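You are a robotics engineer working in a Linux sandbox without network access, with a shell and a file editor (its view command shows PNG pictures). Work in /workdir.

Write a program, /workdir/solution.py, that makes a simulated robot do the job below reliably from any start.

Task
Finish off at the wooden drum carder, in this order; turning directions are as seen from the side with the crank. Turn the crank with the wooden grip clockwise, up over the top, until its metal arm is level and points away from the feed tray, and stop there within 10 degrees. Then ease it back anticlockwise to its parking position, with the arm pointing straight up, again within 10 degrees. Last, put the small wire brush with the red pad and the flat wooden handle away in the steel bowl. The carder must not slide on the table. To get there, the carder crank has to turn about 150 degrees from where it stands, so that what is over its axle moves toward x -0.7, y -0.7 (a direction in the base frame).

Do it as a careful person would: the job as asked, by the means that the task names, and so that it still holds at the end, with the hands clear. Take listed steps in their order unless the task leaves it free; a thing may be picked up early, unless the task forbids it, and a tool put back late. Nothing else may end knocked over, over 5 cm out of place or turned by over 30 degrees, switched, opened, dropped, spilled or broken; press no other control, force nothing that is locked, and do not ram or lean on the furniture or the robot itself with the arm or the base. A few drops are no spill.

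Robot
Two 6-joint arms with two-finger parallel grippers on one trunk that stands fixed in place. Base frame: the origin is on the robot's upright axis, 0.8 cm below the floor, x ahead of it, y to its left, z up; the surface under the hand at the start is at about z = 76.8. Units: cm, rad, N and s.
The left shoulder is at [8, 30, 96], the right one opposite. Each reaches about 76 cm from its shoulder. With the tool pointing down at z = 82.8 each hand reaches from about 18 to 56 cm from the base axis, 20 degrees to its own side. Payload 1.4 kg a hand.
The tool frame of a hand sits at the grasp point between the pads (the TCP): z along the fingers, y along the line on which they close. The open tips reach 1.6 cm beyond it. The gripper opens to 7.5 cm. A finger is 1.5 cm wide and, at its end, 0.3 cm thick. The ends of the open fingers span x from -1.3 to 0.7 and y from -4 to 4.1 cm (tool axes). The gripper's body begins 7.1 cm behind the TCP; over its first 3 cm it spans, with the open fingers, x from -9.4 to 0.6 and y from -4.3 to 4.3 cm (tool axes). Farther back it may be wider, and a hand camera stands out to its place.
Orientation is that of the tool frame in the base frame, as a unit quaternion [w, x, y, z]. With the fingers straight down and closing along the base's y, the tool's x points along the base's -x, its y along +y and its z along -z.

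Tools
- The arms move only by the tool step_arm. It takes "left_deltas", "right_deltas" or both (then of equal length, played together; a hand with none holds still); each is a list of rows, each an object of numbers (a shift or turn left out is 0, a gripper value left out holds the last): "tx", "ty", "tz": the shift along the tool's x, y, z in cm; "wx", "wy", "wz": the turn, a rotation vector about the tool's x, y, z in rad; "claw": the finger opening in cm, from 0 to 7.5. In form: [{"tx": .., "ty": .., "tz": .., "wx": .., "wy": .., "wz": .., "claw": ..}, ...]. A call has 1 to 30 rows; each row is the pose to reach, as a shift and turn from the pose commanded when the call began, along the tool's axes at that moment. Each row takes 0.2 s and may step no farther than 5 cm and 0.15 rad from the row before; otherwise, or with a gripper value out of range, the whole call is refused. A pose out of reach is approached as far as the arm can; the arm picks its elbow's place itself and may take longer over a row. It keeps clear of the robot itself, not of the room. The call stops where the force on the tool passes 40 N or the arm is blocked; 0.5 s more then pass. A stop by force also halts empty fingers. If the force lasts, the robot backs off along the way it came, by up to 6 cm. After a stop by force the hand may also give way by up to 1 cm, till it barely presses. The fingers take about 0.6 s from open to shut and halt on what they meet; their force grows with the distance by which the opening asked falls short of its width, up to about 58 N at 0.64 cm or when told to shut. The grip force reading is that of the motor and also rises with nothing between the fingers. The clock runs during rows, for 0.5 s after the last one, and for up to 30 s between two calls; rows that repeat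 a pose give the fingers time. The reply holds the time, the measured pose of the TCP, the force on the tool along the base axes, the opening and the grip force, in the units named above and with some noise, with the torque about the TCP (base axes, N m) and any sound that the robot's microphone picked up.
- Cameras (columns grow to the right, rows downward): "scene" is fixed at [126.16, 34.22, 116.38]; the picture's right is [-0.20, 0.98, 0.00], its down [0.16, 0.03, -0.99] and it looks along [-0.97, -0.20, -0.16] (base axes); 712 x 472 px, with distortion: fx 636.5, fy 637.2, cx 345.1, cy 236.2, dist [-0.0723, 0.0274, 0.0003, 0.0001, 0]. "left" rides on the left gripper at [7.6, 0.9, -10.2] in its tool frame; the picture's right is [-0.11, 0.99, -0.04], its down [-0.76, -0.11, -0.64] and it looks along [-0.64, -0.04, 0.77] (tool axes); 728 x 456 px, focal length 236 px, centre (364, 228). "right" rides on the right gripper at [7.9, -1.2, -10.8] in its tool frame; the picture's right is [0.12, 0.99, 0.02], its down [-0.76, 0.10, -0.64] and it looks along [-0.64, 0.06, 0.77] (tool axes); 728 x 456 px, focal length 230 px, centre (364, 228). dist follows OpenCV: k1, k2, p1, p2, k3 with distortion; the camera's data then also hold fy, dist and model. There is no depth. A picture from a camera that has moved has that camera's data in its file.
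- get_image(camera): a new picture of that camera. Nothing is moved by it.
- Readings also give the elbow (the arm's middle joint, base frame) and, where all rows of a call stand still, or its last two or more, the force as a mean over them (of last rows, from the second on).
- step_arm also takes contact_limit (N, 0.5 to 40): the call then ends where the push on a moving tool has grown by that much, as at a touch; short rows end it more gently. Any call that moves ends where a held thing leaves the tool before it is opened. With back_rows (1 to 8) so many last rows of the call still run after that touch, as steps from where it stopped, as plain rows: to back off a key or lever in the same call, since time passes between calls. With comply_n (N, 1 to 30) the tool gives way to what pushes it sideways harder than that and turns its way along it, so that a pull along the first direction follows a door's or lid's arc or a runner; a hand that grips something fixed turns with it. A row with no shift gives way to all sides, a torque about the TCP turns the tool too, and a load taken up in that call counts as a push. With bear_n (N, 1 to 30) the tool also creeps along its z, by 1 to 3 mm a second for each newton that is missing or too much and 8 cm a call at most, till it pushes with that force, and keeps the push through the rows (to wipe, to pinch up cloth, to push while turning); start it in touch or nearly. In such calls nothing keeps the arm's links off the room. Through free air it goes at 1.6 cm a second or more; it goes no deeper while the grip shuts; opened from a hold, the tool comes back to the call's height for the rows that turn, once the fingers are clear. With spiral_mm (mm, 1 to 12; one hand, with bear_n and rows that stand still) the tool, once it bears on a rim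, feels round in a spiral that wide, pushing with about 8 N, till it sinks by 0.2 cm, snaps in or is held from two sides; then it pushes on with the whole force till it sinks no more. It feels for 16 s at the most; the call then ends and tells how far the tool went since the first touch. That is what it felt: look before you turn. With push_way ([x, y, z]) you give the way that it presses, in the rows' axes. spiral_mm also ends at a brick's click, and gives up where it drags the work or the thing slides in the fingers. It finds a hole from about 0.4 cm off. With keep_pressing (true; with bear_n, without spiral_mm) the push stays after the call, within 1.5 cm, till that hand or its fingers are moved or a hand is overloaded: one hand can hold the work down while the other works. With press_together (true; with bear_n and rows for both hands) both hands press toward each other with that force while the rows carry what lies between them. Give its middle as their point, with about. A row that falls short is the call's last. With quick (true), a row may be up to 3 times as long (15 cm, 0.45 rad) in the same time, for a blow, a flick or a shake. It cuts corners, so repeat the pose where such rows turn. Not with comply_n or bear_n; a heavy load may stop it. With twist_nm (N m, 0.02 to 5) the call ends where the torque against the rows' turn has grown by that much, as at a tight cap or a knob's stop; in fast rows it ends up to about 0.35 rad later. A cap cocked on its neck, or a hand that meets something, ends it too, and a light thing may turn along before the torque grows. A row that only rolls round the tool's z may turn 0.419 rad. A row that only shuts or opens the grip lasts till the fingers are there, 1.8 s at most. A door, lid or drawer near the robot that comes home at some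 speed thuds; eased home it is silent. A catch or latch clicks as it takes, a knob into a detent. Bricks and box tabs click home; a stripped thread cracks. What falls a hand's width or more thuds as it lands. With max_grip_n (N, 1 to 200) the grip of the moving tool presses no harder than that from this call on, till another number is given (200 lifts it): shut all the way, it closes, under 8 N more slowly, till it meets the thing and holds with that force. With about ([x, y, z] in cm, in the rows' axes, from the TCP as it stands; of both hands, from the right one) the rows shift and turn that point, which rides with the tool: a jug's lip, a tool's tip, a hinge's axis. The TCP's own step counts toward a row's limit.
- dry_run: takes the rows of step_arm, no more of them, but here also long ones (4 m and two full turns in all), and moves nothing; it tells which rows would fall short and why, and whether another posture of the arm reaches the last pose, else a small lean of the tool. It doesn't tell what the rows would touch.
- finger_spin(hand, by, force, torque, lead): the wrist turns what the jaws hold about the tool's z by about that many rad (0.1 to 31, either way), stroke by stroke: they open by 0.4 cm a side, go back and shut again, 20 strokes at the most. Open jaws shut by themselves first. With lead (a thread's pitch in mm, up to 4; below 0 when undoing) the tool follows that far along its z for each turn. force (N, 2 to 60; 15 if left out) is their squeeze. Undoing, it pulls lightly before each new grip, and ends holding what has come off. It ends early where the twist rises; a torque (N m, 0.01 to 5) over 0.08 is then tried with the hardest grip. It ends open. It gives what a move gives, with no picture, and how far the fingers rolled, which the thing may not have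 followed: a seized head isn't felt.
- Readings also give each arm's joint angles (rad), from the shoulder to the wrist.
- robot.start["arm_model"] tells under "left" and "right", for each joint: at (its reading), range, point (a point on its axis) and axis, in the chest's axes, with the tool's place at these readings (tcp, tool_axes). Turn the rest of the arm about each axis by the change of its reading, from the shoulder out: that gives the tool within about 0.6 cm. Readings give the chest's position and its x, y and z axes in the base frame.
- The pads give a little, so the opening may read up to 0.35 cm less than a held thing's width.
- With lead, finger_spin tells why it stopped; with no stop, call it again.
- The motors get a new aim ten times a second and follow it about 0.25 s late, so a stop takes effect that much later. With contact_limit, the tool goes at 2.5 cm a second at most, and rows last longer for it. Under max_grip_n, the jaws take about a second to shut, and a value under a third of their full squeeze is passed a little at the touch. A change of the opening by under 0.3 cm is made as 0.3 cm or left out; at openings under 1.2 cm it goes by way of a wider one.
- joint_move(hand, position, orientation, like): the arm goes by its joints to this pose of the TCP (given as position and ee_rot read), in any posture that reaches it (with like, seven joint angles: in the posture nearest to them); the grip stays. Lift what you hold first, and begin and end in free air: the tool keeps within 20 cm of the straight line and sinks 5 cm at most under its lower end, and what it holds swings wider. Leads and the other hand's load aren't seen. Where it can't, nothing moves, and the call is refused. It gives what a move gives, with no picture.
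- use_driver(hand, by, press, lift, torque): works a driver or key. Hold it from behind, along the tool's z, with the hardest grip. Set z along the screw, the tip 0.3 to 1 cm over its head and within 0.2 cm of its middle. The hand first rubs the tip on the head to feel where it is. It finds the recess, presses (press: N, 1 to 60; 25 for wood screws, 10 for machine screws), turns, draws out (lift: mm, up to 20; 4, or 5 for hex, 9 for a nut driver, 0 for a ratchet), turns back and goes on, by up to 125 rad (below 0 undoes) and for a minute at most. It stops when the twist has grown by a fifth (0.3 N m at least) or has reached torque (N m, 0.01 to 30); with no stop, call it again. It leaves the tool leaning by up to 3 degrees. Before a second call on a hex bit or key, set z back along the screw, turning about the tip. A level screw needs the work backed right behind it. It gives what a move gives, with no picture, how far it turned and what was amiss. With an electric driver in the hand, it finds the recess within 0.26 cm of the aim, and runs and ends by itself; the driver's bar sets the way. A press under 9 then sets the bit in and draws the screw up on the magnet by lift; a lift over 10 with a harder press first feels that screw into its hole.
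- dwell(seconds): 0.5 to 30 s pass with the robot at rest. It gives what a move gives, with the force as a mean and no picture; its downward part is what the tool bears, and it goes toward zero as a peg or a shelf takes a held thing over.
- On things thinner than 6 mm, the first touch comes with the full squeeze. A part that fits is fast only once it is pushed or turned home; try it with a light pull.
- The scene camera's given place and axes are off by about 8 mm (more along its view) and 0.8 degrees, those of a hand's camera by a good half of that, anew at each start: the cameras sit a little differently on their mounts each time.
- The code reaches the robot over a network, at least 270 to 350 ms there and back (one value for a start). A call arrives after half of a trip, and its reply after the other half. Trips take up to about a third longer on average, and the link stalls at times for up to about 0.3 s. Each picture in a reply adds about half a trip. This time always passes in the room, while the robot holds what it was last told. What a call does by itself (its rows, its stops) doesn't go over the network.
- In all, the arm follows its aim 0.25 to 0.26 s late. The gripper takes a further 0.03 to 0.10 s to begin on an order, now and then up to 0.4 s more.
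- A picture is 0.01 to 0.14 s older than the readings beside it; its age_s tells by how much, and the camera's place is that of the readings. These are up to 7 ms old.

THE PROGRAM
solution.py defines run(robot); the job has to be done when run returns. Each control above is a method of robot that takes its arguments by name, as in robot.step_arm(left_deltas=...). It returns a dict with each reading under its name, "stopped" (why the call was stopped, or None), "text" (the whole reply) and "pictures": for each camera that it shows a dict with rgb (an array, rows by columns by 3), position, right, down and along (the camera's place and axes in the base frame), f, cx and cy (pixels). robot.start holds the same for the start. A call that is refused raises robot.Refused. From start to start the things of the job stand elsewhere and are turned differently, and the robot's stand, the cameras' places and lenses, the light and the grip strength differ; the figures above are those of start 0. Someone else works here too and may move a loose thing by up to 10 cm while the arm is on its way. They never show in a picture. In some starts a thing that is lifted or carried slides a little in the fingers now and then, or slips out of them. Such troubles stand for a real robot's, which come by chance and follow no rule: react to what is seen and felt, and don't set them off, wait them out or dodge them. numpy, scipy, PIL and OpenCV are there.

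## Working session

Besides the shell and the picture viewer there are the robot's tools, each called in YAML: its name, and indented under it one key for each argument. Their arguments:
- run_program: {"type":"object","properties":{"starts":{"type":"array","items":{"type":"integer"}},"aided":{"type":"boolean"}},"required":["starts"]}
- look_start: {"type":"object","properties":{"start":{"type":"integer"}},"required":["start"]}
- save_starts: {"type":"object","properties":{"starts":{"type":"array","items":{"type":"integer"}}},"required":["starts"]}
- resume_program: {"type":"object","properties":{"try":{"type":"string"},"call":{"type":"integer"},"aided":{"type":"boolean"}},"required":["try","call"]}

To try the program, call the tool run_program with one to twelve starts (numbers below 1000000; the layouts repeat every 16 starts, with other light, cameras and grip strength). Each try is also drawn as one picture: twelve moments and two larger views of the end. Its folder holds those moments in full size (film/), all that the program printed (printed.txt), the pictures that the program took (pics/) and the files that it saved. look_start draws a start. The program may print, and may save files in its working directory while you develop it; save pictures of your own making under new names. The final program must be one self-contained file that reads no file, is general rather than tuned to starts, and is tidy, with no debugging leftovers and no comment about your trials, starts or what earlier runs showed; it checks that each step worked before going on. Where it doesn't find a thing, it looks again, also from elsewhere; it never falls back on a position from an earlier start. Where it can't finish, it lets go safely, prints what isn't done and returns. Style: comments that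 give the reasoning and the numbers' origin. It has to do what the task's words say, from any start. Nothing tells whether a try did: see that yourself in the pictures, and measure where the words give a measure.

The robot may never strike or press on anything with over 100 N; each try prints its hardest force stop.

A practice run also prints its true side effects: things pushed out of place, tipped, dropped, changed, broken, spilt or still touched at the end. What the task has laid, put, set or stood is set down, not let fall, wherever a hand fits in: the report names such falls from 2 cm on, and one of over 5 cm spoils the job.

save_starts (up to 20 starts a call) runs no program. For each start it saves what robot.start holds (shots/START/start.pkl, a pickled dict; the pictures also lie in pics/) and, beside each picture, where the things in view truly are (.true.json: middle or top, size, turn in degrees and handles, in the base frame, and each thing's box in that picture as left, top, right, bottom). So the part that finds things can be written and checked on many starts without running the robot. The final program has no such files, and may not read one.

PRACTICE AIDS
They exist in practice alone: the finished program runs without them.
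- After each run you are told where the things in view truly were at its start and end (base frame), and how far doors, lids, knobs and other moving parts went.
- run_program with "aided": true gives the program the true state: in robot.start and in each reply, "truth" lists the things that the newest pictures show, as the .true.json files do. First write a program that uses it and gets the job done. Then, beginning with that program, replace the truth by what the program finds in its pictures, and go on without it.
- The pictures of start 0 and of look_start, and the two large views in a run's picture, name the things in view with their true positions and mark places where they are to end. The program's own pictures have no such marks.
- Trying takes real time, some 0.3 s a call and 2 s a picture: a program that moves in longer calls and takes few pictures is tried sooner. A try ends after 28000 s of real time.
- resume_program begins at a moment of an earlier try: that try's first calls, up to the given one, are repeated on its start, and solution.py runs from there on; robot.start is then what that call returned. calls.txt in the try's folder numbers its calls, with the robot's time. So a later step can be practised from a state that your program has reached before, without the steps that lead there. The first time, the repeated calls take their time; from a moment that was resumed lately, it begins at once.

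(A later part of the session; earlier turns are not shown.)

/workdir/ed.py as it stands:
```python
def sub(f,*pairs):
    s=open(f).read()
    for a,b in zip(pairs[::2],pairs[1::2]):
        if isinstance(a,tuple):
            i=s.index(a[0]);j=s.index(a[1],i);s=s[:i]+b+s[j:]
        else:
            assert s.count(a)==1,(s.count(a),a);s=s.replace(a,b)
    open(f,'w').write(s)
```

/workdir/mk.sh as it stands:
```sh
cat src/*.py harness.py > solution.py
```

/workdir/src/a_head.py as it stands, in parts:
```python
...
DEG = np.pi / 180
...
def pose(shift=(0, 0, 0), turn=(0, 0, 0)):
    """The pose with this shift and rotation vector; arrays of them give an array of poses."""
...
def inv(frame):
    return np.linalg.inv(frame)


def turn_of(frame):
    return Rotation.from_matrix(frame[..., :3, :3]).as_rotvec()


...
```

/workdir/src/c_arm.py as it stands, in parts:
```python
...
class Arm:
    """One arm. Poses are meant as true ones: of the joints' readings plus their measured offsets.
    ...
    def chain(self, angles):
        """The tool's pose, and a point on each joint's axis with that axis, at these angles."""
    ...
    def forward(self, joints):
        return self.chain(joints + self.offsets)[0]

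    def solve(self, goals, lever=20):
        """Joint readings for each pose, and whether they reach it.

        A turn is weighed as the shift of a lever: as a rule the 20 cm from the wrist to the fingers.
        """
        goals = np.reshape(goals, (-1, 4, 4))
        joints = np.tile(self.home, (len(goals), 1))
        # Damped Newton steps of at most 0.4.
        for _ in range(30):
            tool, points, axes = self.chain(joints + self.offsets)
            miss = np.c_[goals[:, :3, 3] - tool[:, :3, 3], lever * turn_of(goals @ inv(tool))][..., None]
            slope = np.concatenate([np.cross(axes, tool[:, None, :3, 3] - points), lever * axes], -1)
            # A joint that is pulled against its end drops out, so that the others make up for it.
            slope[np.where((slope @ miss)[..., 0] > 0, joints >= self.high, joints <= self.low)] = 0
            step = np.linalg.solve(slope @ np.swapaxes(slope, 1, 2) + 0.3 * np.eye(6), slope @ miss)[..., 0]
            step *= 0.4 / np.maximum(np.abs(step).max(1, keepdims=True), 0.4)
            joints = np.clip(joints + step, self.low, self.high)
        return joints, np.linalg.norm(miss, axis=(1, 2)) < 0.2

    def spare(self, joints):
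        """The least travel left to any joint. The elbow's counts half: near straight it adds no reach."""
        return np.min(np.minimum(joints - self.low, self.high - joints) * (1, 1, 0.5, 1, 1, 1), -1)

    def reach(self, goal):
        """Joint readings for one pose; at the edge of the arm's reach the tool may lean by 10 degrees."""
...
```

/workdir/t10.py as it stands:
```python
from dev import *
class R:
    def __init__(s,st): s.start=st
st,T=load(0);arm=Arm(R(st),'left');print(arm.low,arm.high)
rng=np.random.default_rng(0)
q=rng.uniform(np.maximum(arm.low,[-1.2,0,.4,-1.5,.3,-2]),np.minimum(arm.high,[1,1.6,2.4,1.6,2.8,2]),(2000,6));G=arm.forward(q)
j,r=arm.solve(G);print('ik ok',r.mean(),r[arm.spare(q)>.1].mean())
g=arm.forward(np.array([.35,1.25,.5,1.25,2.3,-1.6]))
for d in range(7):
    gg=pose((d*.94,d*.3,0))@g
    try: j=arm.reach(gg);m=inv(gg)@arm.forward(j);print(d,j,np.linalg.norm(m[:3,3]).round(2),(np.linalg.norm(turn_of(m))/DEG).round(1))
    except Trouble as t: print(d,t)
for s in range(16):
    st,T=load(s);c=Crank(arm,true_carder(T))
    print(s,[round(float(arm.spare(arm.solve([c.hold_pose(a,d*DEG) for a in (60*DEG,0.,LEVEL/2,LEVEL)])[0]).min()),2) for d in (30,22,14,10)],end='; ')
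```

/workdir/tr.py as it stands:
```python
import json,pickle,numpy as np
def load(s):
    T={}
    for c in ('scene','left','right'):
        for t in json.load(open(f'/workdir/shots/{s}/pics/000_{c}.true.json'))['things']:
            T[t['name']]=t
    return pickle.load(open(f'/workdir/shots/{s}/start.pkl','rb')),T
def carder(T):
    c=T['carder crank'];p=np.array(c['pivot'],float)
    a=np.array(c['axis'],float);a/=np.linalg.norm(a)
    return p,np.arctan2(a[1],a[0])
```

```bash
cd /workdir && cat src/f_brush.py src/g_run.py; cat harness.py
```

```text
# ---------------------------------------------------------------- the brush and the bowl

# 1.5 cm to spare on either side of the handle, and still narrow enough to work beside the bowl.
HALF_OPEN = 5.5
# The brush is longer than the bowl is wide: it rests with its head's end at the far edge of the flat
# bottom and its handle on the rim, and BOWL_WALL gives the slope between those two.
RESTING = pose((4.8, 0, 0.9), (0, 30 * DEG, 0)) @ pose((-BRUSH_LENGTH / 2, 0, 0))
# Carried this far above that, it clears the rim even if it swings head down in the fingers.
CARRY_RISE = 14.5
# Lying on its 1.5 cm wires, the board slopes down to the handle's end.
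ON_WIRES = pose((0, 0, 1.15), (0, -6 * DEG, 0))
# Someone may move a thing by 10 cm; two sightings of one place differ by less than 2.5 cm.
SAME_PLACE = 2.5
STRAY = 10 + SAME_PLACE


def grasps():
    """Ways to hold the handle by its edges, as tool poses in the brush's frame, each with a cost.

    They lie just behind the head, near the centre of weight. Best is an upright hand with the
    camera over the handle, as that tips the camera away from the bowl's rim.
    """
    seats = ((0, -2.5), (0, -4), (np.pi, -0.5), (np.pi, -2.5))
    for (yaw, along), lean, cant in itertools.product(seats, (-16, -8, 0, 10, 20, 35), range(-24, 25, 8)):
        tips = pose((along, 0, 0.1), (cant * DEG, 0, 0)) @ pointing((0, 0, 0), yaw, (90 - lean) * DEG)
        # The middle of the fingers' ends lies at (-0.3, 0, 1.6) in the tool's frame.
        yield tips @ pose((0.3, 0, -1.6)), (cant / 12) ** 2 + (lean / 30) ** 2 + 3 * bool(yaw)


def resting_places(bowl):
    """Poses of the brush in the bowl, each with a cost for the cant it must roll out of when let go."""
    for yaw, cant in grid(range(0, 360, 15), range(-30, 31, 10)) * DEG:
        on_edge = pose((0, 0, 2 * abs(np.sin(cant))), (cant, 0, 0))
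        yield pose(bowl[:3, 3], yaw * UP) @ RESTING @ on_edge, (cant / (15 * DEG)) ** 2


def find_bowl(view, guess, spread):
    """As View.find, for the bowl in either look. It is round, so its pose is left unturned."""
    bowl, share = best_fit(view.find(look, guess, spread, 0, 0.6, 1.5 * DEG) for look in (LIT_BOWL, SHADED_BOWL))
    return pose(bowl[:3, 3]), share


def verdict(shift, share):
    """What a fit this far from a thing's last place tells: it is "there", "moved" or "hidden"."""
    if shift < SAME_PLACE:
        return "there" if share > CONFIRMED else "hidden"
    return "moved" if share > FOUND else "hidden"


class Tidying:
    """Puts the brush in the bowl. Either may be moved meanwhile, and the brush may slip."""

    def __init__(self, arm, carder):
        self.arm, self.bench = arm, Bench(arm, carder)
        # How the brush was last seen: its outline, how it lies in a level frame, and that frame.
        self.outline = self.lie = self.spot = None
        # How it is to lie in the bowl's frame.
        self.rest = None

    @property
    def brush(self):
        return self.spot @ self.lie

    def search(self, centre):
        """Find the bowl and the brush about this point of the table; whether it lies in the bowl."""
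        bench = self.bench
        view = bench.look_at(centre + RIM_HEIGHT / 2 * UP)
        area = pose(centre, turn_of(bench.carder))
        bowl, share = find_bowl(view, area, 26)
        if share > FOUND:
            bench.bowl = bowl
        elif bench.bowl is None:
            raise Trouble("the bowl is not to be seen")
        for outline, lie in ((BRUSH, np.eye(4)), (BRUSH_BACK, ON_WIRES)):
            _, share_inside = view.find(outline.moved(RESTING), bench.bowl, 3, np.pi, 1, 8 * DEG)
            spot, share = view.find(outline.moved(lie), area, 24, np.pi, 0.6, 1.5 * DEG)
            if share_inside > max(share, FOUND):
                return True
            if share > FOUND:
                self.outline, self.lie, self.spot = outline, lie, levelled(spot)
                return False
        raise Trouble("the brush is not to be seen")

    def survey(self, likely=None):
        """As search: first at a likely place, then all over the table on the crank's side."""
        centres = list(carry(self.bench.carder, [(4, 26, 0), (18, 26, 0), (-10, 26, 0), (4, 14, 0), (4, 36, 0)]))
        if likely is not None:
            centres.insert(0, likely[:3, 3])
        for centre in centres[:-1]:
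            with suppress(Trouble):
                return self.search(centre)
        return self.search(centres[-1])

    def plan_placing(self, grasp):
        """The cost and pose of the best resting place for this grasp; less turning is better."""
        places, costs = map(np.array, zip(*resting_places(self.bench.bowl)))
        costs += 0.4 * np.abs(turn_of(places @ inv(self.brush))[:, 2])
        costs += self.bench.strain(places @ grasp, HANDLE_WIDTH + 1, CARRY_RISE)
        return costs.min(), places[costs.argmin()]

    def plan_picking(self):
        """The grasp that is best for taking the brush and for laying it down together."""
        holds, costs = map(np.array, zip(*grasps()))
        costs += self.bench.strain(self.brush @ holds, HALF_OPEN, 8)
        least, best = np.inf, None
        for k in np.argsort(costs):
            if costs[k] >= least:
                break
            total = costs[k] + self.plan_placing(holds[k])[0]
            if total < least:
                least, best = total, holds[k]
        if best is None:
            raise Trouble("the hand has no room to take the brush and lay it in the bowl")
        return best

    def see_brush(self):
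        """Look at the brush from close by, and return the verdict."""
        spot, share = self.arm.look().find(self.outline.moved(self.lie), self.spot, STRAY, np.pi, 0.5, 2 * DEG)
        ends = carry(np.array([self.spot, spot]), [(BRUSH_LENGTH / 2, 0, 0), (-BRUSH_LENGTH / 2, 0, 0)])
        sighting = verdict(np.linalg.norm((ends[1] - ends[0])[:, :2], axis=1).max(), share)
        if sighting != "hidden":
            self.spot = levelled(spot)
        return sighting

    def hover(self):
        """Bring the open fingers just over the handle, anew if it moves, and return the grasp."""
        for _ in range(5):
            grasp = self.plan_picking()
            self.bench.travel(self.arm.raised(self.brush @ grasp, 10))
            sighting = self.see_brush()
            if sighting == "hidden":
                raise Trouble("the brush is no longer under the hand")
            if sighting == "there":
                self.bench.travel(self.arm.raised(self.brush @ grasp, 4.5), 1.5)
                if self.see_brush() != "moved":
                    return grasp
        raise Trouble("the brush does not stay in its place")

    def pick(self):
        arm = self.arm
        arm.grip(HALF_OPEN)
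        grasp = self.hover()
        # The handle is only 1.2 cm thick, less than the camera can be trusted for: feel for the table.
        if not arm.touch_down(self.brush @ grasp, 2.6):
            raise Trouble("the fingers did not meet the table")
        if self.see_brush() == "moved":
            raise Trouble("the brush has been moved from between the fingers")
        arm.grip(0)
        if not arm.holds(HANDLE_WIDTH):
            raise Trouble("the fingers missed the brush's handle")
        # The pads centre the handle and square it, so only the place along it can differ from the plan.
        self.bench.grasp = pose(((inv(self.brush) @ arm.tool - grasp)[0, 3], 0, 0)) @ grasp
        self.bring(arm.raised(arm.tool, 4))

    def bring(self, goal):
        """Carry the brush to this tool pose, gently, as only the fingertips hold it."""
        self.bench.travel(goal, 1.2)
        if not self.arm.holds(HANDLE_WIDTH):
            raise Trouble("the brush slipped from the fingers")

    def aloft(self, tool):
        """This tool pose, raised to the height at which the brush is carried."""
        return self.arm.raised(tool, self.bench.bowl[2, 3] + RIM_HEIGHT + CARRY_RISE - tool[2, 3])

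    def look_past_brush(self):
        view = self.arm.look()
        handle = grid((-BRUSH_LENGTH / 2, 3), (-HANDLE_WIDTH / 2, HANDLE_WIDTH / 2), [0.6])
        view.hide(carry(self.arm.tool @ inv(self.bench.grasp), handle))
        return view

    def aim(self):
        """Choose how the brush is to lie in the bowl."""
        cost, place = self.plan_placing(self.bench.grasp)
        if not np.isfinite(cost):
            raise Trouble("the hand has no room to lay the brush in the bowl")
        self.rest = inv(self.bench.bowl) @ place

    def over_bowl(self, height):
        return self.arm.raised(self.bench.bowl @ self.rest @ self.bench.grasp, height)

    def see_bowl(self):
        """Look at the bowl past the held brush, and return the verdict."""
        bowl, share = find_bowl(self.look_past_brush(), self.bench.bowl, STRAY)
        sighting = verdict(apart(bowl, self.bench.bowl), share)
        if sighting != "hidden":
            self.bench.bowl = bowl
        return sighting

    def sight_bowl(self):
        """As see_bowl, from a place near the way where the rim shows beside the fingers and the brush."""
        arm, bench = self.arm, self.bench
        view, over = self.look_past_brush(), self.over_bowl(CARRY_RISE)
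        tools = pose(grid(range(-21, 22, 3), range(-21, 22, 3), [0])) @ over
        rims = carry(arm.tool @ inv(tools) @ bench.bowl, SHADED_BOWL.points)
        # Another tenth of the rim in view is worth a detour of 3 cm.
        worth = view.sample(view.free, view.project(rims)).mean((1, 2))
        worth -= (apart(tools, arm.tool) + apart(tools, over)) / 30
        joints, reached = arm.solve(tools)
        usable = reached & (arm.spare(joints) > 0.04) & (bench.gaps(joints, arm.opening, bench.grasp).min(1) > 2)
        for _ in range(4):
            if not usable.any():
                break
            vantage = tools[usable][worth[usable].argmax()]
            self.bring(vantage)
            sighting = self.see_bowl()
            if sighting != "hidden":
                return sighting
            usable &= apart(tools, vantage) > 7
        raise Trouble("the bowl is not to be seen from above")

    def descend(self):
        """Lower the brush into the bowl's mouth, unless the bowl moves; returns the last sighting."""
        for height in (CARRY_RISE, RIM_HEIGHT + 1, 5):
            self.bring(self.over_bowl(height))
            sighting = self.see_bowl()
            if sighting == "moved":
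                break
        return sighting

    def place(self):
        arm, sighting = self.arm, None
        for _ in range(4):
            self.aim()
            self.bring(self.aloft(arm.tool))
            # Found unmoved after it did not show from right above, the bowl is only hard to see there.
            only_dim = self.sight_bowl() == "there" and sighting == "hidden"
            self.aim()
            sighting = self.descend()
            if sighting == "there" or (sighting == "hidden" and only_dim):
                if not arm.touch_down(self.over_bowl(0), 3.4):
                    raise Trouble("the brush did not meet the bowl")
                return self.let_go()
        raise Trouble("the bowl does not stay in its place")

    def let_go(self):
        """Open just enough to free the handle, which leaves room in the bowl, and rise clear."""
        self.bench.grasp = None
        self.arm.grip(min(self.arm.opening + 2, WIDE_OPEN))
        self.arm.move(self.aloft(self.arm.tool), 2)
        self.arm.grip(WIDE_OPEN)

    def back_off(self):
        """Free the hand. A held brush is set down where it came from or, failing that, where it is."""
        arm, grasp = self.arm, self.bench.grasp
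        if grasp is not None and arm.holds(HANDLE_WIDTH):
            source = self.brush @ grasp
            with suppress(Trouble):
                for goal in (self.aloft(arm.tool), self.aloft(source), arm.raised(source, 4)):
                    self.bring(goal)
            height = arm.tool[2, 3] - source[2, 3]
            with suppress(Trouble):
                if arm.holds(HANDLE_WIDTH):
                    arm.touch_down(pose(-height * UP) @ arm.tool, height)
        if not arm.holds(WIDE_OPEN):
            self.let_go()

    def put_away(self):
        if not self.survey():
            self.pick()
            self.place()
            if not self.survey(self.bench.bowl):
                raise Trouble("the brush lies beside the bowl")


# ---------------------------------------------------------------- the job

def persist(robot, step, back_off, attempts):
    """Do a step; where it goes wrong, back off and begin it afresh from what is then to be seen."""
    reason = None
    for _ in range(attempts):
        try:
            if reason:
                back_off()
            return step()
        except (Trouble, robot.Refused) as trouble:
            reason = str(trouble)
            print(f"Backing off: {reason}.")
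    back_off()
    raise Trouble(reason)


def run(robot):
    to_do = ["turning the crank level", "parking the crank", "putting the brush in the bowl"]
    left, right = Arm(robot, "left"), Arm(robot, "right")
    try:
        # Both hands start low over the table. The right one goes up, back and out to its own side,
        # clear of the crank and of the left arm.
        right.move(pose((-10, 0, 9)) @ right.tool)
        right.move(pointing((26, -46, 102), -40 * DEG, 80 * DEG))
        left.move(pose((-4, 0, 10)) @ left.tool)
        carder = find_carder(left)
        crank, tidying = Crank(left, carder), Tidying(left, carder)
        persist(robot, lambda: crank.set_to(LEVEL, keep_hold=True), crank.release, 3)
        print(f"Done: {to_do.pop(0)}.")
        persist(robot, lambda: crank.set_to(PARKED, keep_hold=False), crank.release, 3)
        print(f"Done: {to_do.pop(0)}.")
        persist(robot, tidying.put_away, tidying.back_off, 12)
        print(f"Done: {to_do.pop(0)}.")
    except (Trouble, robot.Refused) as trouble:
        print(f"Not done: {'; '.join(to_do)} ({trouble}).")


import pickle,traceback,time
np.set_printoptions(suppress=True,precision=2,linewidth=220)
TRUTH={};LOG=[];VIEWS=[];NOW=[0,0,None]
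def true_carder(T):
    c=T['carder crank'];yaw=np.arctan2(c['axis'][1],c['axis'][0])
    return pose(c['pivot'],(yaw+np.pi/2)*UP)@pose((0,-1.7,-13.5))
def fmt(x): return f"{x[:3,3].round(1)}{Rotation.from_matrix(x[:3,:3]).as_euler('ZYX',degrees=True).round(0)}"
def tru(n):
    t=TRUTH.get(n);return f"TRUE {t['centre']} {t.get('yaw')} {t.get('tilt')}" if t else ''
BR,BO='wire flick brush','steel mixing bowl'
_find=View.find
def find(v,o,g,*a):
    f,q=_find(v,o,g,*a);n=len(o.points)
    tag='carder' if o is CARDER else 'bowl' if o in(LIT_BOWL,SHADED_BOWL) else 'brush' if n==len(BRUSH.points) else 'back'
    who=[x.name for x in traceback.extract_stack() if x.name not in('<genexpr>','best_fit','find_bowl')][-2]
    VIEWS.append((f'{tag} {who}',len(LOG)-1,v.camera,np.packbits(v.free>0),(f,q,g,a,o.__dict__),dict(TRUTH)))
    c=f
    if tag in('brush','back'):
        ref=(BRUSH if tag=='brush' else BRUSH_BACK).points
        R=Rotation.align_vectors(o.points-o.points.mean(0),ref-ref.mean(0))[0]
        c=f@pose(o.points.mean(0),R.as_rotvec())@pose(-ref.mean(0))@pose((0,0,1.35))
    if tag=='bowl': c=f@pose((0,0,4.7))
    if tag=='carder' and TRUTH: c=inv(true_carder(TRUTH))@f
    vis=v.sample(v.free,v.project(carry(f,o.points))[None]).mean()
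    print(f'c{NOW[1]} #{len(VIEWS)-1} {tag} {who} s{a[0]} q={q:.2f} vis={vis:.2f}',fmt(c),tru(BO) if tag=='bowl' else tru(BR) if tag!='carder' else '')
    return f,q
View.find=find
def after(cls,name,say):
    old=getattr(cls,name)
    def new(s,*a,**k):
        r=old(s,*a,**k);print(f'c{NOW[1]}',name,say(s,r,*a));return r
    setattr(cls,name,new)
def ca(): return round(-40-TRUTH['carder crank']['now'],1) if TRUTH else ''
_match=View.match
def match(v,o,f,s):
    r=_match(v,o,f,s)
    if o is CRANK:
        k=r.argmax();NOW[2]=f'{r[k]:.2f}/{np.roll(r,-k)[30:-30].max():.2f} at {k/2-180}'
    return r
View.match=match
after(Crank,'see',lambda s,r:f'{r} {NOW[2]} TRUE {ca()}')
after(Crank,'turn_to',lambda s,r,g:f'{s.angle/DEG:.1f} TRUE {ca()} open {s.arm.opening} offs {s.arm.offsets/DEG}')
after(Arm,'touch_down',lambda s,r,g,a:f'{r} {s.tool[:3,3]-g[:3,3]} {tru(BR)} {tru(BO)}')
after(Arm,'grip',lambda s,r,o:f'{o} -> {s.opening} {tru(BR)}')
after(Tidying,'plan_picking',lambda s,r:fmt(r))
after(Tidying,'aim',lambda s,r:fmt(s.rest)+' grasp '+fmt(s.bench.grasp))
after(Tidying,'bring',lambda s,r,g:f"PIV {TRUTH[BR]['tilt']-np.arccos((s.arm.tool@inv(s.bench.grasp))[2,2])/DEG if TRUTH else 0:.0f}")
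after(Tidying,'see_bowl',lambda s,r:f"{r} PIV {TRUTH[BR]['tilt']-np.arccos((s.arm.tool@inv(s.bench.grasp))[2,2])/DEG if TRUTH else 0:.0f}")
class Rec:
    def __init__(s,r):
        s.r=r;s.start=r.start;s.Refused=r.Refused;s.calls=[];s.take(r.start);NOW[1]=0
    def take(s,r):
        t=r.get('truth');NOW[0]=r.get('time_s',NOW[0]);NOW[1]+=1
        if t:
            for x in (t['things'] if isinstance(t,dict) else t):
                o=TRUTH.get(x['name'])
                if o and 'centre' in x and 'crank' not in x['name'] and 'fleece' not in x['name'] and np.linalg.norm(np.subtract(o['centre'],x['centre']))>.6 and (x['name']!=BR or r.get('left_grip_width',2)>3): print(f'c{NOW[1]} MOVED',x['name'],o['centre'],x['centre'])
                TRUTH[x['name']]=x
        s.calls.append({k:r.get(k) for k in('time_s','left_position','left_ft_force','left_grip_width','left_joint angles')})
        if r.get('pictures'): LOG.append(r['pictures'])
        if r.get('stopped'): print(f'c{NOW[1]} STOPPED',r['stopped'],tru(BR))
        for l in r['text'].split('\n'):
            if any(k in l for k in('reach','sound','heard','clear')): print(f'c{NOW[1]} TEXT',l[:200])
        return r
    def __getattr__(s,n): return lambda **k:s.take(getattr(s.r,n)(**k))
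_run=run
def run(robot):
    rec=Rec(robot)
    try: _run(rec)
    except Exception: print(traceback.format_exc())
    print('END',NOW[:2],tru(BR),tru(BO))
    pickle.dump((LOG,VIEWS),open('log.pkl','wb'));pickle.dump(rec.calls,open('calls.pkl','wb'))
    print('\n'*3000)
```

```bash
cd /workdir && export OMP_NUM_THREADS=1 && cat > t11.py <<'E'
from dev import *
class R:
    def __init__(s,st): s.start=st
st,T=load(0);arm=Arm(R(st),'left')
def mk(mode,k,it):
  def solve(self, goals, lever=20):
        goals = np.reshape(goals, (-1, 4, 4))
        joints = np.tile(self.home, (len(goals), 1))
        for _ in range(it):
            tool, points, axes = self.chain(joints + self.offsets)
            miss = np.c_[goals[:, :3, 3] - tool[:, :3, 3], lever * turn_of(goals @ inv(tool))][..., None]
            slope = np.concatenate([np.cross(axes, tool[:, None, :3, 3] - points), lever * axes], -1)
            damp=(0.3+k*np.linalg.norm(miss,axis=1,keepdims=True))*np.eye(6)
            if mode==0:
              slope[np.where((slope @ miss)[..., 0] > 0, joints >= self.high, joints <= self.low)] = 0
              step = np.linalg.solve(slope @ np.swapaxes(slope, 1, 2) + damp, slope @ miss)[..., 0]
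            else:
              for _ in range(2):
                step = np.linalg.solve(slope @ np.swapaxes(slope, 1, 2) + damp, slope @ miss)[..., 0]
                slope[np.where(step > 0, joints >= self.high, joints <= self.low)] = 0
            step *= 0.4 / np.maximum(np.abs(step).max(1, keepdims=True), 0.4)
            joints = np.clip(joints + step, self.low, self.high)
        return joints, np.linalg.norm(miss, axis=(1, 2)) < 0.2
  return solve
for mode,k,it in ((0,0,30),(0,3,30),(1,0,30),(1,1,30),(1,3,30),(1,8,30)):
  Arm.solve=mk(mode,k,it)
  rng=np.random.default_rng(0)
  q=rng.uniform(np.maximum(arm.low,[-1.2,0,.4,-1.5,.3,-2]),np.minimum(arm.high,[1,1.6,2.4,1.6,2.8,2]),(2000,6));G=arm.forward(q)
  j,r=arm.solve(G);print(mode,k,it,'ik ok',r.mean(),r[arm.spare(q)>.1].mean().round(3),end=' ')
  g=arm.forward(np.array([.35,1.25,.5,1.25,2.3,-1.6]))
  for d in range(7):
    gg=pose((d*.94,d*.3,0))@g
    try: j=arm.reach(gg);m=inv(gg)@arm.forward(j);print((d,float(np.linalg.norm(m[:3,3]).round(2)),float((np.linalg.norm(turn_of(m))/DEG).round(1))),end='')
    except Trouble as t: print(d,'X',end=' ')
  print()
print(arm.low,arm.high)
E
python3 t11.py
```

```text
0 0 30 ik ok 0.949 0.968 (0, 0.0, 0.0)1 X (2, 0.65, 1.6)3 X 4 X 5 X 6 X 
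0 3 30 ik ok 0.9505 0.969 (0, 0.0, 0.0)(1, 0.06, 0.8)2 X (3, 0.15, 3.6)(4, 0.32, 4.8)(5, 0.4, 6.2)(6, 0.48, 7.7)
1 0 30 ik ok 0.949 0.968 (0, 0.0, 0.0)(1, 0.03, 0.8)(2, 0.09, 2.2)(3, 0.15, 3.6)(4, 0.21, 5.0)5 X 6 X 
1 1 30 ik ok 0.95 0.969 (0, 0.0, 0.0)(1, 0.03, 0.8)(2, 0.09, 2.2)(3, 0.15, 3.6)(4, 0.21, 5.0)(5, 0.27, 6.5)(6, 0.34, 7.9)
1 3 30 ik ok 0.9505 0.969 (0, 0.0, 0.0)(1, 0.03, 0.8)(2, 0.09, 2.2)(3, 0.15, 3.6)(4, 0.21, 5.0)(5, 0.27, 6.5)(6, 0.34, 7.9)
1 8 30 ik ok 0.9505 0.969 (0, 0.0, 0.0)(1, 0.03, 0.8)(2, 0.09, 2.2)(3, 0.15, 3.6)(4, 0.21, 5.0)(5, 0.27, 6.5)(6, 0.34, 7.9)
[-2.58 -1.54  0.4  -1.54  0.03 -2.06] [3.02 2.06 3.05 1.54 3.11 2.06]
```

```bash
cd /workdir && export OMP_NUM_THREADS=1 && python3 - <<'E'
from ed import sub
sub('src/c_arm.py',
("        # Damped Newton steps of at most 0.4.","        for _ in range(30):"),
"        # Newton steps of at most 0.4, damped the more the greater the miss, so they settle out of reach too.\n",
("            # A joint that is pulled against its end drops out","            step *= 0.4"),
'''            damping = (0.3 + 3 * np.linalg.norm(miss, axis=1, keepdims=True)) * np.eye(6)
            for _ in range(2):
                step = np.linalg.solve(slope @ np.swapaxes(slope, 1, 2) + damping, slope @ miss)[..., 0]
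                # A joint that is pulled against its end drops out, so that the others make up for it.
                slope[np.where(step > 0, joints >= self.high, joints <= self.low)] = 0
''')
E
sh mk.sh; python3 t10.py; time python3 t9.py
```

```text
[-2.58 -1.54  0.4  -1.54  0.03 -2.06] [3.02 2.06 3.05 1.54 3.11 2.06]
ik ok 0.9505 0.969258589511754
0 [ 0.35  1.25  0.5   1.25  2.3  -1.6 ] 0.0 0.0
1 [ 0.34  1.3   0.4   1.27  2.3  -1.63] 0.03 0.8
2 [ 0.33  1.3   0.4   1.23  2.3  -1.67] 0.09 2.2
3 [ 0.32  1.31  0.4   1.18  2.29 -1.71] 0.15 3.6
4 [ 0.31  1.31  0.4   1.13  2.29 -1.75] 0.21 5.0
5 [ 0.29  1.32  0.4   1.09  2.28 -1.79] 0.27 6.5
6 [ 0.28  1.32  0.4   1.04  2.28 -1.83] 0.34 7.9
0 [0.37, 0.48, 0.55, 0.58]; 1 [0.39, 0.5, 0.57, 0.6]; 2 [0.0, 0.23, 0.34, 0.38]; 3 [0.48, 0.58, 0.65, 0.63]; 4 [0.33, 0.45, 0.53, 0.56]; 5 [0.3, 0.43, 0.51, 0.54]; 6 [0.34, 0.45, 0.52, 0.55]; 7 [0.04, 0.25, 0.36, 0.39]; 8 [0.0, 0.19, 0.33, 0.37]; 9 [0.39, 0.49, 0.57, 0.59]; 10 [0.4, 0.51, 0.59, 0.62]; 11 [0.53, 0.57, 0.52, 0.51]; 12 [0.33, 0.44, 0.52, 0.54]; 13 [0.45, 0.55, 0.63, 0.64]; 14 [0.23, 0.37, 0.47, 0.5]; 15 [0.3, 0.42, 0.5, 0.53]; 0 x-0 y360 l-8 c0 0.1>-150,10 1.0 | x-0 y360 l-8 c0 0.1>-150,10 1.0 | x-3 y180 l0 c0 0.0>105,0 1.3 | x-3 y180 l-8 c0 0.0>105,0 1.8 | overlap | x-2 y360 l0 c0 0.0>-120,10 1.8 | x-2 y0 l0 c8 0.0>-120,10 1.6
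1 x-3 y180 l-8 c0 0.0>-135,0 1.3 | x-3 y180 l-8 c0 0.0>-120,0 1.3 | x-3 y180 l0 c0 0.0>-135,0 0.6 | x-3 y180 l-8 c0 0.2>-120,0 1.3 | overlap | x-3 y180 l-8 c0 0.0>-120,0 1.2 | x-3 y180 l-8 c0 0.3>-135,0 1.1
2 x-3 y180 l0 c-8 0.2>-120,0 1.5 | x-3 y180 l0 c-8 0.2>-120,0 1.5 | x-3 y181 l-8 c-8 0.4>-120,0 3.0 | x-3 y180 l0 c0 0.1>-120,10 1.5 | x-3 y180 l0 c-8 0.0>-120,0 1.8 | x-3 y179 l10 c-8 0.0>-105,20 4.1 | x-3 y180 l0 c-24 3.4>-120,-10 2.0
3 x-3 y180 l-8 c0 0.2>-120,0 1.1 | x-3 y180 l-8 c0 0.2>-120,0 1.1 | x-3 y180 l-8 c0 1.9>-120,0 1.1 | x-3 y183 l20 c9 0.5>-120,10 1.2 | overlap | x-3 y180 l-8 c0 2.0>-120,0 1.1 | x-3 y180 l0 c0 0.0>-120,0 0.6
4 x-3 y180 l-8 c0 0.0>-120,0 1.4 | x-3 y180 l-8 c0 0.0>-120,0 1.4 | x-3 y180 l0 c-8 0.0>-120,0 1.0 | x-3 y180 l0 c-8 0.0>-120,0 1.0 | x-3 y180 l0 c0 0.0>-120,10 1.2 | x-3 y180 l0 c0 0.0>-120,0 0.7 | x-3 y180 l0 c0 0.0>-120,0 0.7
5 x-3 y180 l-8 c0 0.0>-135,0 1.1 | x-3 y180 l-8 c0 0.0>-135,0 1.1 | x-3 y181 l10 c8 0.1>-135,10 1.4 | x-3 y180 l10 c0 0.5>-135,0 1.1 | x-3 y177 l20 c-9 0.2>-120,0 1.5 | x-3 y179 l10 c-8 0.0>-120,10 1.8 | x-3 y179 l10 c-8 0.0>-120,10 1.8
6 x-3 y180 l-8 c0 0.0>-120,0 1.2 | x-3 y180 l-8 c0 0.0>-120,0 1.2 | x-3 y180 l0 c0 0.2>-120,0 0.7 | x-3 y180 l0 c0 0.0>-120,0 0.7 | x-3 y180 l-8 c0 0.4>-120,0 1.2 | x-3 y180 l0 c0 0.0>-105,0 0.8 | x-3 y180 l-8 c0 0.5>-120,0 1.2
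7 x-3 y180 l0 c0 1.7>-120,10 1.3 | x-3 y180 l0 c-8 0.5>-120,0 2.1 | x-3 y180 l0 c0 0.0>-120,10 1.3 | x-3 y180 l0 c-8 0.4>-120,0 2.0 | overlap | x-3 y180 l0 c0 0.0>-105,10 1.3 | x-3 y180 l10 c0 0.0>-105,20 3.8
8 x-3 y180 l0 c-8 2.1>-135,0 0.9 | x-3 y180 l0 c-8 2.1>-135,0 0.9 | x-3 y180 l0 c-8 0.1>-135,0 0.9 | x-3 y182 l-8 c-16 2.4>-135,-10 2.7 | overlap | x-3 y180 l0 c-8 0.0>-135,-10 1.0 | overlap
9 x-3 y180 l-8 c0 0.0>-120,0 1.1 | x-3 y180 l-8 c0 0.0>-120,0 1.1 | x-3 y180 l0 c0 0.9>-120,0 0.6 | x-3 y180 l-8 c0 2.0>-120,0 1.1 | x-3 y180 l-8 c0 0.0>-120,0 1.1 | x-3 y180 l0 c0 0.0>-120,10 1.3 | x-3 y180 l10 c0 0.6>-120,0 0.8
10 x-3 y180 l-8 c0 0.0>-120,0 1.1 | x-3 y180 l-8 c0 0.0>-120,0 1.1 | x-3 y180 l-8 c0 0.3>-120,0 1.1 | overlap | x-3 y180 l0 c-8 0.0>-120,-10 0.9 | overlap | overlap
11 x-3 y180 l-8 c0 0.0>-105,0 1.2 | x-3 y180 l-8 c0 0.0>-105,0 1.2 | x-3 y180 l0 c0 0.0>-105,0 0.7 | overlap | x-3 y180 l0 c0 0.0>-105,0 0.7 | x-3 y180 l0 c0 0.0>-105,0 0.7 | x-3 y180 l0 c0 0.0>-105,10 1.5
12 x-3 y180 l-8 c0 0.0>-120,0 1.2 | x-3 y180 l-8 c0 0.0>-120,0 1.2 | x-3 y180 l0 c0 0.0>-120,0 0.8 | x-3 y180 l0 c-8 0.0>-120,0 1.0 | x-3 y180 l0 c0 0.0>-120,0 0.8 | x-3 y180 l0 c0 0.0>-105,10 1.4 | x-3 y180 l0 c0 0.0>-105,10 1.3
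13 x-3 y180 l-8 c0 0.0>-120,0 1.3 | x-3 y180 l-8 c0 0.0>-120,0 1.3 | x-3 y180 l-8 c0 0.0>-120,0 1.3 | x-3 y180 l0 c0 0.4>-120,0 0.8 | x-3 y180 l0 c0 0.0>-120,0 0.8 | x-3 y180 l0 c0 0.0>-105,0 0.9 | x-3 y180 l-8 c0 1.3>-135,0 1.5
14 x-3 y180 l0 c0 0.9>-120,10 1.3 | x-3 y180 l0 c0 0.9>-120,10 1.3 | x-3 y180 l0 c-8 0.0>-120,0 1.1 | x-3 y180 l-8 c0 1.5>90,-0 2.0 | overlap | x-3 y181 l-8 c-8 0.3>-135,0 5.0 | overlap
15 x-3 y180 l-8 c0 0.0>-120,0 1.2 | x-3 y180 l-8 c0 0.0>-120,0 1.5 | x-3 y180 l0 c0 0.0>-105,10 1.2 | overlap | x-3 y180 l-8 c0 0.8>-120,0 1.8 | x-3 y179 l10 c-8 0.2>-105,10 3.1 | x-3 y179 l10 c-8 0.0>-90,20 3.9
real	0m32.331s
user	1m1.996s
sys	0m0.140s
```

run_program:
  starts: [32,48,34,39,40,47,5,12]
  aided: true

```text
start 32: the program ran to its end; ended at 174 s after 95 calls; force stops 0; side effects: none; picture: runs/010_start32/film.png
truly, at the start (base frame, cm): carder crank middle [66.7, -0.7, 91.6], turned to -100.0 degrees (shut 0.0, open 360.0); wire flick brush middle [42.2, 8.6, 78.1], turned -148.0 degrees; steel mixing bowl middle [58.2, 26.3, 81.5], turned -148.0 degrees; doffer pin middle [33.0, -39.5, 77.7], turned 10.0 degrees; white packing brush middle [55.0, -29.8, 79.6], turned -60.0 degrees; flat screwdriver middle [26.7, -55.5, 78.4], turned 4.0 degrees; wooden crank grip middle [66.0, 6.9, 94.5], turned to -0.0 degrees (shut 0.0, open 360.0); carding drum middle [75.6, -11.8, 90.3], turned to -100.0 degrees (shut 0.0, open 360.0)
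truly, at the end (base frame, cm): carder crank middle [65.2, -2.4, 92.9], turned to -38.7 degrees (shut 0.0, open 360.0); wire flick brush middle [62.4, 28.2, 84.5], turned -155.0 degrees; steel mixing bowl middle [58.2, 26.3, 81.5], turned -147.0 degrees; doffer pin middle [33.0, -39.5, 77.7], turned 10.0 degrees; flat screwdriver middle [26.7, -55.5, 78.4], turned 4.0 degrees; wooden crank grip middle [60.9, 1.4, 98.8], turned to -64.5 degrees (shut 0.0, open 360.0); sponge middle [5.0, -76.0, 92.2]; white packing brush middle [55.0, -29.8, 79.6], turned -60.0 degrees
truly, parts that move: carder crank turns from 0 (shut) to 360 (open) degrees: -100 at the start, -100 to 50 on the way, -38.7 at the end; wooden crank grip turns from 0 (shut) to 360 (open) degrees: -0 at the start, -150.5 to -0 on the way, -64.5 at the end; carding drum turns from 0 (shut) to 360 (open) degrees: -100 at the start, -100 to 50 on the way, -38.7 at the end; small carding roller turns from 0 (shut) to 360 (open) degrees: 26.8 at the start, -13.4 to 26.8 on the way, 10.4 at the end

start 48: the program ran to its end; ended at 175 s after 94 calls; force stops 0; side effects: none; picture: runs/010_start48/film.png
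truly, at the start (base frame, cm): carder crank middle [66.7, -0.7, 91.6], turned to -100.0 degrees (shut 0.0, open 360.0); wire flick brush middle [42.2, 8.6, 78.1], turned -148.0 degrees; steel mixing bowl middle [58.2, 26.3, 81.5], turned -148.0 degrees; doffer pin middle [33.0, -39.5, 77.7], turned 10.0 degrees; white packing brush middle [55.0, -29.8, 79.6], turned -60.0 degrees; flat screwdriver middle [26.7, -55.5, 78.4], turned 4.0 degrees; wooden crank grip middle [66.0, 6.9, 94.5], turned to -0.0 degrees (shut 0.0, open 360.0); carding drum middle [75.6, -11.8, 90.3], turned to -100.0 degrees (shut 0.0, open 360.0)
truly, at the end (base frame, cm): carder crank middle [65.2, -2.4, 92.9], turned to -38.5 degrees (shut 0.0, open 360.0); wire flick brush middle [59.5, 30.7, 84.6], turned -106.0 degrees; steel mixing bowl middle [58.3, 26.2, 81.5], turned -147.0 degrees; doffer pin middle [33.0, -39.5, 77.7], turned 10.0 degrees; flat screwdriver middle [26.7, -55.5, 78.4], turned 4.0 degrees; wooden crank grip middle [60.9, 1.4, 98.8], turned to -64.6 degrees (shut 0.0, open 360.0); sponge middle [5.0, -76.0, 92.2]; white packing brush middle [55.0, -29.8, 79.6], turned -60.0 degrees
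truly, parts that move: carder crank turns from 0 (shut) to 360 (open) degrees: -100 at the start, -100.3 to 49.8 on the way, -38.5 at the end; wooden crank grip turns from 0 (shut) to 360 (open) degrees: -0 at the start, -151 to -0 on the way, -64.6 at the end; carding drum turns from 0 (shut) to 360 (open) degrees: -100 at the start, -100.3 to 49.8 on the way, -38.5 at the end; kitchen scale tare button slides from 0 (shut) to 2 (open) mm: -0 at the start, -0 to -0 on the way, -0 at the end; small carding roller turns from 0 (shut) to 360 (open) degrees: 26.8 at the start, -13.4 to 26.9 on the way, 10.3 at the end

start 34: the program ran to its end; ended at 195 s after 103 calls; force stops 0; side effects: none; picture: runs/010_start34/film.png
truly, at the start (base frame, cm): carder crank middle [67.7, -11.3, 90.7], turned to -100.0 degrees (shut 0.0, open 360.0); wire flick brush middle [43.0, 1.4, 77.3], turned -119.0 degrees; steel mixing bowl middle [60.6, 14.6, 80.6], turned -155.0 degrees; doffer pin middle [38.7, -45.4, 76.8], turned 0.0 degrees; white packing brush middle [54.3, -38.6, 78.7], turned -70.0 degrees; carding drum middle [75.5, -23.2, 89.4], turned to -100.0 degrees (shut 0.0, open 360.0); wooden crank grip middle [67.8, -3.6, 93.7], turned to -0.0 degrees (shut 0.0, open 360.0); flat screwdriver middle [15.2, -62.2, 77.6], turned -117.0 degrees
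truly, at the end (base frame, cm): carder crank middle [66.0, -12.8, 92.0], turned to -38.9 degrees (shut 0.0, open 360.0); wire flick brush middle [60.3, 10.0, 83.7], turned 90.0 degrees; steel mixing bowl middle [60.4, 14.7, 80.6], turned -158.0 degrees; doffer pin middle [38.7, -45.4, 76.8], turned 0.0 degrees; flat screwdriver middle [15.2, -62.2, 77.6], turned -117.0 degrees; wooden crank grip middle [62.2, -8.6, 97.9], turned to -64.8 degrees (shut 0.0, open 360.0); white packing brush middle [54.3, -38.6, 78.7], turned -70.0 degrees
truly, parts that move: carder crank turns from 0 (shut) to 360 (open) degrees: -100 at the start, -100.8 to 49.9 on the way, -38.9 at the end; carding drum turns from 0 (shut) to 360 (open) degrees: -100 at the start, -100.8 to 49.9 on the way, -38.9 at the end; wooden crank grip turns from 0 (shut) to 360 (open) degrees: -0 at the start, -151.6 to -0 on the way, -64.8 at the end; small carding roller turns from 0 (shut) to 360 (open) degrees: 26.8 at the start, -13.4 to 27 on the way, 10.4 at the end

start 39: the program ran to its end; ended at 196 s after 103 calls; force stops 0; side effects: none; picture: runs/010_start39/film.png
truly, at the start (base frame, cm): carder crank middle [65.7, -13.6, 90.5], turned to -100.0 degrees (shut 0.0, open 360.0); wire flick brush middle [41.3, 0.5, 77.0], turned -131.0 degrees; steel mixing bowl middle [60.5, 13.7, 80.4], turned -130.0 degrees; doffer pin middle [28.4, -49.1, 76.6], turned -111.0 degrees; white packing brush middle [50.8, -39.0, 78.4], turned -39.0 degrees; carding drum middle [73.0, -25.8, 89.2], turned to -100.0 degrees (shut 0.0, open 360.0); wooden crank grip middle [66.1, -6.0, 93.4], turned to -0.0 degrees (shut 0.0, open 360.0); idler pulley middle [74.4, -42.6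, 89.2], turned to 95.9 degrees (shut 0.0, open 360.0); flat screwdriver middle [12.8, -56.1, 77.1], turned -119.0 degrees
truly, at the end (base frame, cm): carder crank middle [64.2, -14.8, 91.7], turned to -46.9 degrees (shut 0.0, open 360.0); wire flick brush middle [63.0, 17.5, 83.4], turned -124.0 degrees; steel mixing bowl middle [60.5, 13.6, 80.4], turned -129.0 degrees; doffer pin middle [28.4, -49.1, 76.6], turned -111.0 degrees; flat screwdriver middle [12.8, -56.1, 77.1], turned -119.0 degrees; white packing brush middle [50.8, -39.0, 78.4], turned -39.0 degrees; wooden crank grip middle [61.2, -10.0, 97.6], turned to -56.2 degrees (shut 0.0, open 360.0)
truly, parts that move: carder crank turns from 0 (shut) to 360 (open) degrees: -100 at the start, -100.8 to 49.4 on the way, -46.9 at the end; carding drum turns from 0 (shut) to 360 (open) degrees: -100 at the start, -100.8 to 49.4 on the way, -46.9 at the end; wooden crank grip turns from 0 (shut) to 360 (open) degrees: -0 at the start, -150.8 to -0 on the way, -56.2 at the end; idler pulley turns from 0 (shut) to 360 (open) degrees: 95.9 at the start, -47.4 to 96.7 on the way, 45 at the end; small carding roller turns from 0 (shut) to 360 (open) degrees: 26.8 at the start, -13.3 to 27 on the way, 12.6 at the end

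start 40: the program ran to its end; ended at 164 s after 90 calls; force stops 0; side effects: none; picture: runs/010_start40/film.png
truly, at the start (base frame, cm): carder crank middle [58.2, -26.5, 90.5], turned to -100.0 degrees (shut 0.0, open 360.0); wire flick brush middle [34.4, -14.0, 77.1], turned -136.0 degrees; steel mixing bowl middle [51.6, 1.0, 80.4], turned -149.0 degrees; wooden crank grip middle [58.6, -18.8, 93.5], turned to -0.0 degrees (shut 0.0, open 360.0); carding drum middle [65.5, -38.7, 89.2], turned to -100.0 degrees (shut 0.0, open 360.0); white packing brush middle [42.8, -52.4, 78.5], turned -42.0 degrees; doffer pin middle [20.7, -57.2, 76.7], turned -55.0 degrees; drum carder middle [76.8, -30.6, 87.5], turned -141.0 degrees; idler pulley middle [66.9, -55.5, 89.2], turned to 95.9 degrees (shut 0.0, open 360.0); small carding roller middle [80.0, -32.1, 90.3], turned to 26.8 degrees (shut 0.0, open 360.0)
truly, at the end (base frame, cm): carder crank middle [56.4, -27.9, 91.8], turned to -38.6 degrees (shut 0.0, open 360.0); wire flick brush middle [55.2, 4.3, 83.6], turned -137.0 degrees; steel mixing bowl middle [51.7, 1.0, 80.4], turned -149.0 degrees; doffer pin middle [20.7, -57.2, 76.7], turned -55.0 degrees; white packing brush middle [42.8, -52.4, 78.5], turned -42.0 degrees; wooden crank grip middle [52.7, -23.6, 97.7], turned to -63.3 degrees (shut 0.0, open 360.0); flat screwdriver middle [4.9, -72.4, 77.3], turned -87.0 degrees; carding drum middle [65.4, -38.7, 89.3], turned to -38.6 degrees (shut 0.0, open 360.0)
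truly, parts that move: carder crank turns from 0 (shut) to 360 (open) degrees: -100 at the start, -100.1 to 50 on the way, -38.6 at the end; wooden crank grip turns from 0 (shut) to 360 (open) degrees: -0 at the start, -149.8 to -0 on the way, -63.3 at the end; carding drum turns from 0 (shut) to 360 (open) degrees: -100 at the start, -100.1 to 50 on the way, -38.6 at the end; idler pulley turns from 0 (shut) to 360 (open) degrees: 95.9 at the start, -48 to 96 on the way, 37 at the end; small carding roller turns from 0 (shut) to 360 (open) degrees: 26.8 at the start, -13.4 to 26.8 on the way, 10.3 at the end

start 47: the program ran to its end; ended at 374 s after 194 calls; force stops 1, the hardest at 40 N; side effects: none; picture: runs/010_start47/film.png
truly, at the start (base frame, cm): carder crank middle [67.5, -5.0, 90.8], turned to -100.0 degrees (shut 0.0, open 360.0); wire flick brush middle [42.3, 3.6, 77.4], turned -122.0 degrees; steel mixing bowl middle [58.9, 19.4, 80.7], turned -126.0 degrees; doffer pin middle [38.7, -40.0, 77.0], turned -21.0 degrees; white packing brush middle [55.0, -33.2, 78.8], turned -42.0 degrees; flat screwdriver middle [21.2, -55.0, 77.7], turned -91.0 degrees; wooden crank grip middle [66.7, 2.6, 93.8], turned to -0.0 degrees (shut 0.0, open 360.0); carding drum middle [76.6, -15.9, 89.5], turned to -100.0 degrees (shut 0.0, open 360.0)
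truly, at the end (base frame, cm): carder crank middle [66.0, -6.7, 92.1], turned to -38.9 degrees (shut 0.0, open 360.0); wire flick brush middle [60.2, 15.0, 83.8], turned 107.0 degrees; steel mixing bowl middle [59.0, 19.5, 80.7], turned -127.0 degrees; flat screwdriver middle [21.2, -55.0, 77.7], turned -91.0 degrees; doffer pin middle [38.7, -40.0, 77.0], turned -21.0 degrees; wooden crank grip middle [61.7, -3.0, 98.1], turned to -64.0 degrees (shut 0.0, open 360.0); sponge middle [7.1, -81.4, 91.5]; white packing brush middle [55.0, -33.2, 78.8], turned -42.0 degrees
truly, parts that move: carder crank turns from 0 (shut) to 360 (open) degrees: -100 at the start, -101.1 to 50.1 on the way, -38.9 at the end; wooden crank grip turns from 0 (shut) to 360 (open) degrees: -0 at the start, -152.3 to -0 on the way, -64 at the end; carding drum turns from 0 (shut) to 360 (open) degrees: -100 at the start, -101.1 to 50.1 on the way, -38.9 at the end; small carding roller turns from 0 (shut) to 360 (open) degrees: 26.8 at the start, -13.4 to 27.1 on the way, 10.4 at the end

start 5: the program ran to its end; ended at 167 s after 90 calls; force stops 0; side effects: none; picture: runs/010_start5/film.png
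truly, at the start (base frame, cm): carder crank middle [56.5, -21.4, 90.6], turned to -100.0 degrees (shut 0.0, open 360.0); wire flick brush middle [33.1, -9.3, 77.1], turned -137.0 degrees; steel mixing bowl middle [51.8, 5.2, 80.5], turned -154.0 degrees; wooden crank grip middle [56.9, -13.8, 93.5], turned to -0.0 degrees (shut 0.0, open 360.0); white packing brush middle [39.9, -47.7, 78.5], turned -49.0 degrees; carding drum middle [63.8, -33.6, 89.3], turned to -100.0 degrees (shut 0.0, open 360.0); idler pulley middle [65.2, -50.4, 89.3], turned to 95.9 degrees (shut 0.0, open 360.0); drum carder middle [75.1, -25.5, 87.5], turned -141.0 degrees; small carding roller middle [78.3, -27.0, 90.3], turned to 26.8 degrees (shut 0.0, open 360.0)
truly, at the end (base frame, cm): carder crank middle [54.7, -22.9, 91.9], turned to -38.2 degrees (shut 0.0, open 360.0); wire flick brush middle [55.1, 8.4, 83.5], turned -136.0 degrees; steel mixing bowl middle [51.9, 5.1, 80.5], turned -153.0 degrees; doffer pin middle [27.7, -61.5, 76.6], turned -32.0 degrees; white packing brush middle [39.9, -47.7, 78.5], turned -49.0 degrees; flat screwdriver middle [9.9, -62.3, 77.3], turned -107.0 degrees; wooden crank grip middle [51.0, -18.6, 97.8], turned to -64.3 degrees (shut 0.0, open 360.0); carding drum middle [63.7, -33.6, 89.4], turned to -38.2 degrees (shut 0.0, open 360.0)
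truly, parts that move: carder crank turns from 0 (shut) to 360 (open) degrees: -100 at the start, -100.1 to 50.1 on the way, -38.2 at the end; wooden crank grip turns from 0 (shut) to 360 (open) degrees: -0 at the start, -150.7 to -0 on the way, -64.3 at the end; carding drum turns from 0 (shut) to 360 (open) degrees: -100 at the start, -100.1 to 50.1 on the way, -38.2 at the end; idler pulley turns from 0 (shut) to 360 (open) degrees: 95.9 at the start, -48.1 to 96 on the way, 36.7 at the end; small carding roller turns from 0 (shut) to 360 (open) degrees: 26.8 at the start, -13.4 to 26.9 on the way, 10.3 at the end

start 12: the program ran to its end; ended at 212 s after 120 calls; force stops 0; side effects: none; picture: runs/010_start12/film.png
truly, at the start (base frame, cm): carder crank middle [62.7, -12.8, 90.7], turned to -100.0 degrees (shut 0.0, open 360.0); wire flick brush middle [37.4, -1.8, 77.3], turned -129.0 degrees; steel mixing bowl middle [55.7, 14.3, 80.6], turned -132.0 degrees; doffer pin middle [29.0, -54.5, 76.8], turned -111.0 degrees; white packing brush middle [49.4, -41.2, 78.7], turned -63.0 degrees; carding drum middle [70.9, -24.4, 89.4], turned to -100.0 degrees (shut 0.0, open 360.0); wooden crank grip middle [62.5, -5.2, 93.7], turned to -0.0 degrees (shut 0.0, open 360.0); idler pulley middle [73.6, -41.1, 89.4], turned to 95.9 degrees (shut 0.0, open 360.0); flat screwdriver middle [13.3, -57.5, 77.5], turned -53.0 degrees; drum carder middle [81.6, -15.5, 87.7], turned -136.0 degrees; belt tension pulley middle [83.5, -31.6, 80.6], turned to 142.4 degrees (shut 0.0, open 360.0)
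truly, at the end (base frame, cm): carder crank middle [61.1, -14.4, 92.0], turned to -38.0 degrees (shut 0.0, open 360.0); wire flick brush middle [57.9, 18.3, 83.8], turned -121.0 degrees; steel mixing bowl middle [55.5, 14.1, 80.6], turned -128.0 degrees; doffer pin middle [29.0, -54.5, 76.8], turned -111.0 degrees; flat screwdriver middle [13.3, -57.5, 77.5], turned -53.0 degrees; wooden crank grip middle [57.0, -10.4, 97.9], turned to -64.9 degrees (shut 0.0, open 360.0); white packing brush middle [49.4, -41.2, 78.7], turned -63.0 degrees
truly, parts that move: carder crank turns from 0 (shut) to 360 (open) degrees: -100 at the start, -100.6 to 51.3 on the way, -38 at the end; carding drum turns from 0 (shut) to 360 (open) degrees: -100 at the start, -100.6 to 51.3 on the way, -38 at the end; wooden crank grip turns from 0 (shut) to 360 (open) degrees: -0 at the start, -152.9 to -0 on the way, -64.9 at the end; idler pulley turns from 0 (shut) to 360 (open) degrees: 95.9 at the start, -49.2 to 96.5 on the way, 36.5 at the end; belt tension pulley turns from 0 (shut) to 360 (open) degrees: 142.4 at the start, -73.1 to 143.2 on the way, 54.1 at the end; small carding roller turns from 0 (shut) to 360 (open) degrees: 26.8 at the start, -13.8 to 27 on the way, 10.2 at the end
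```

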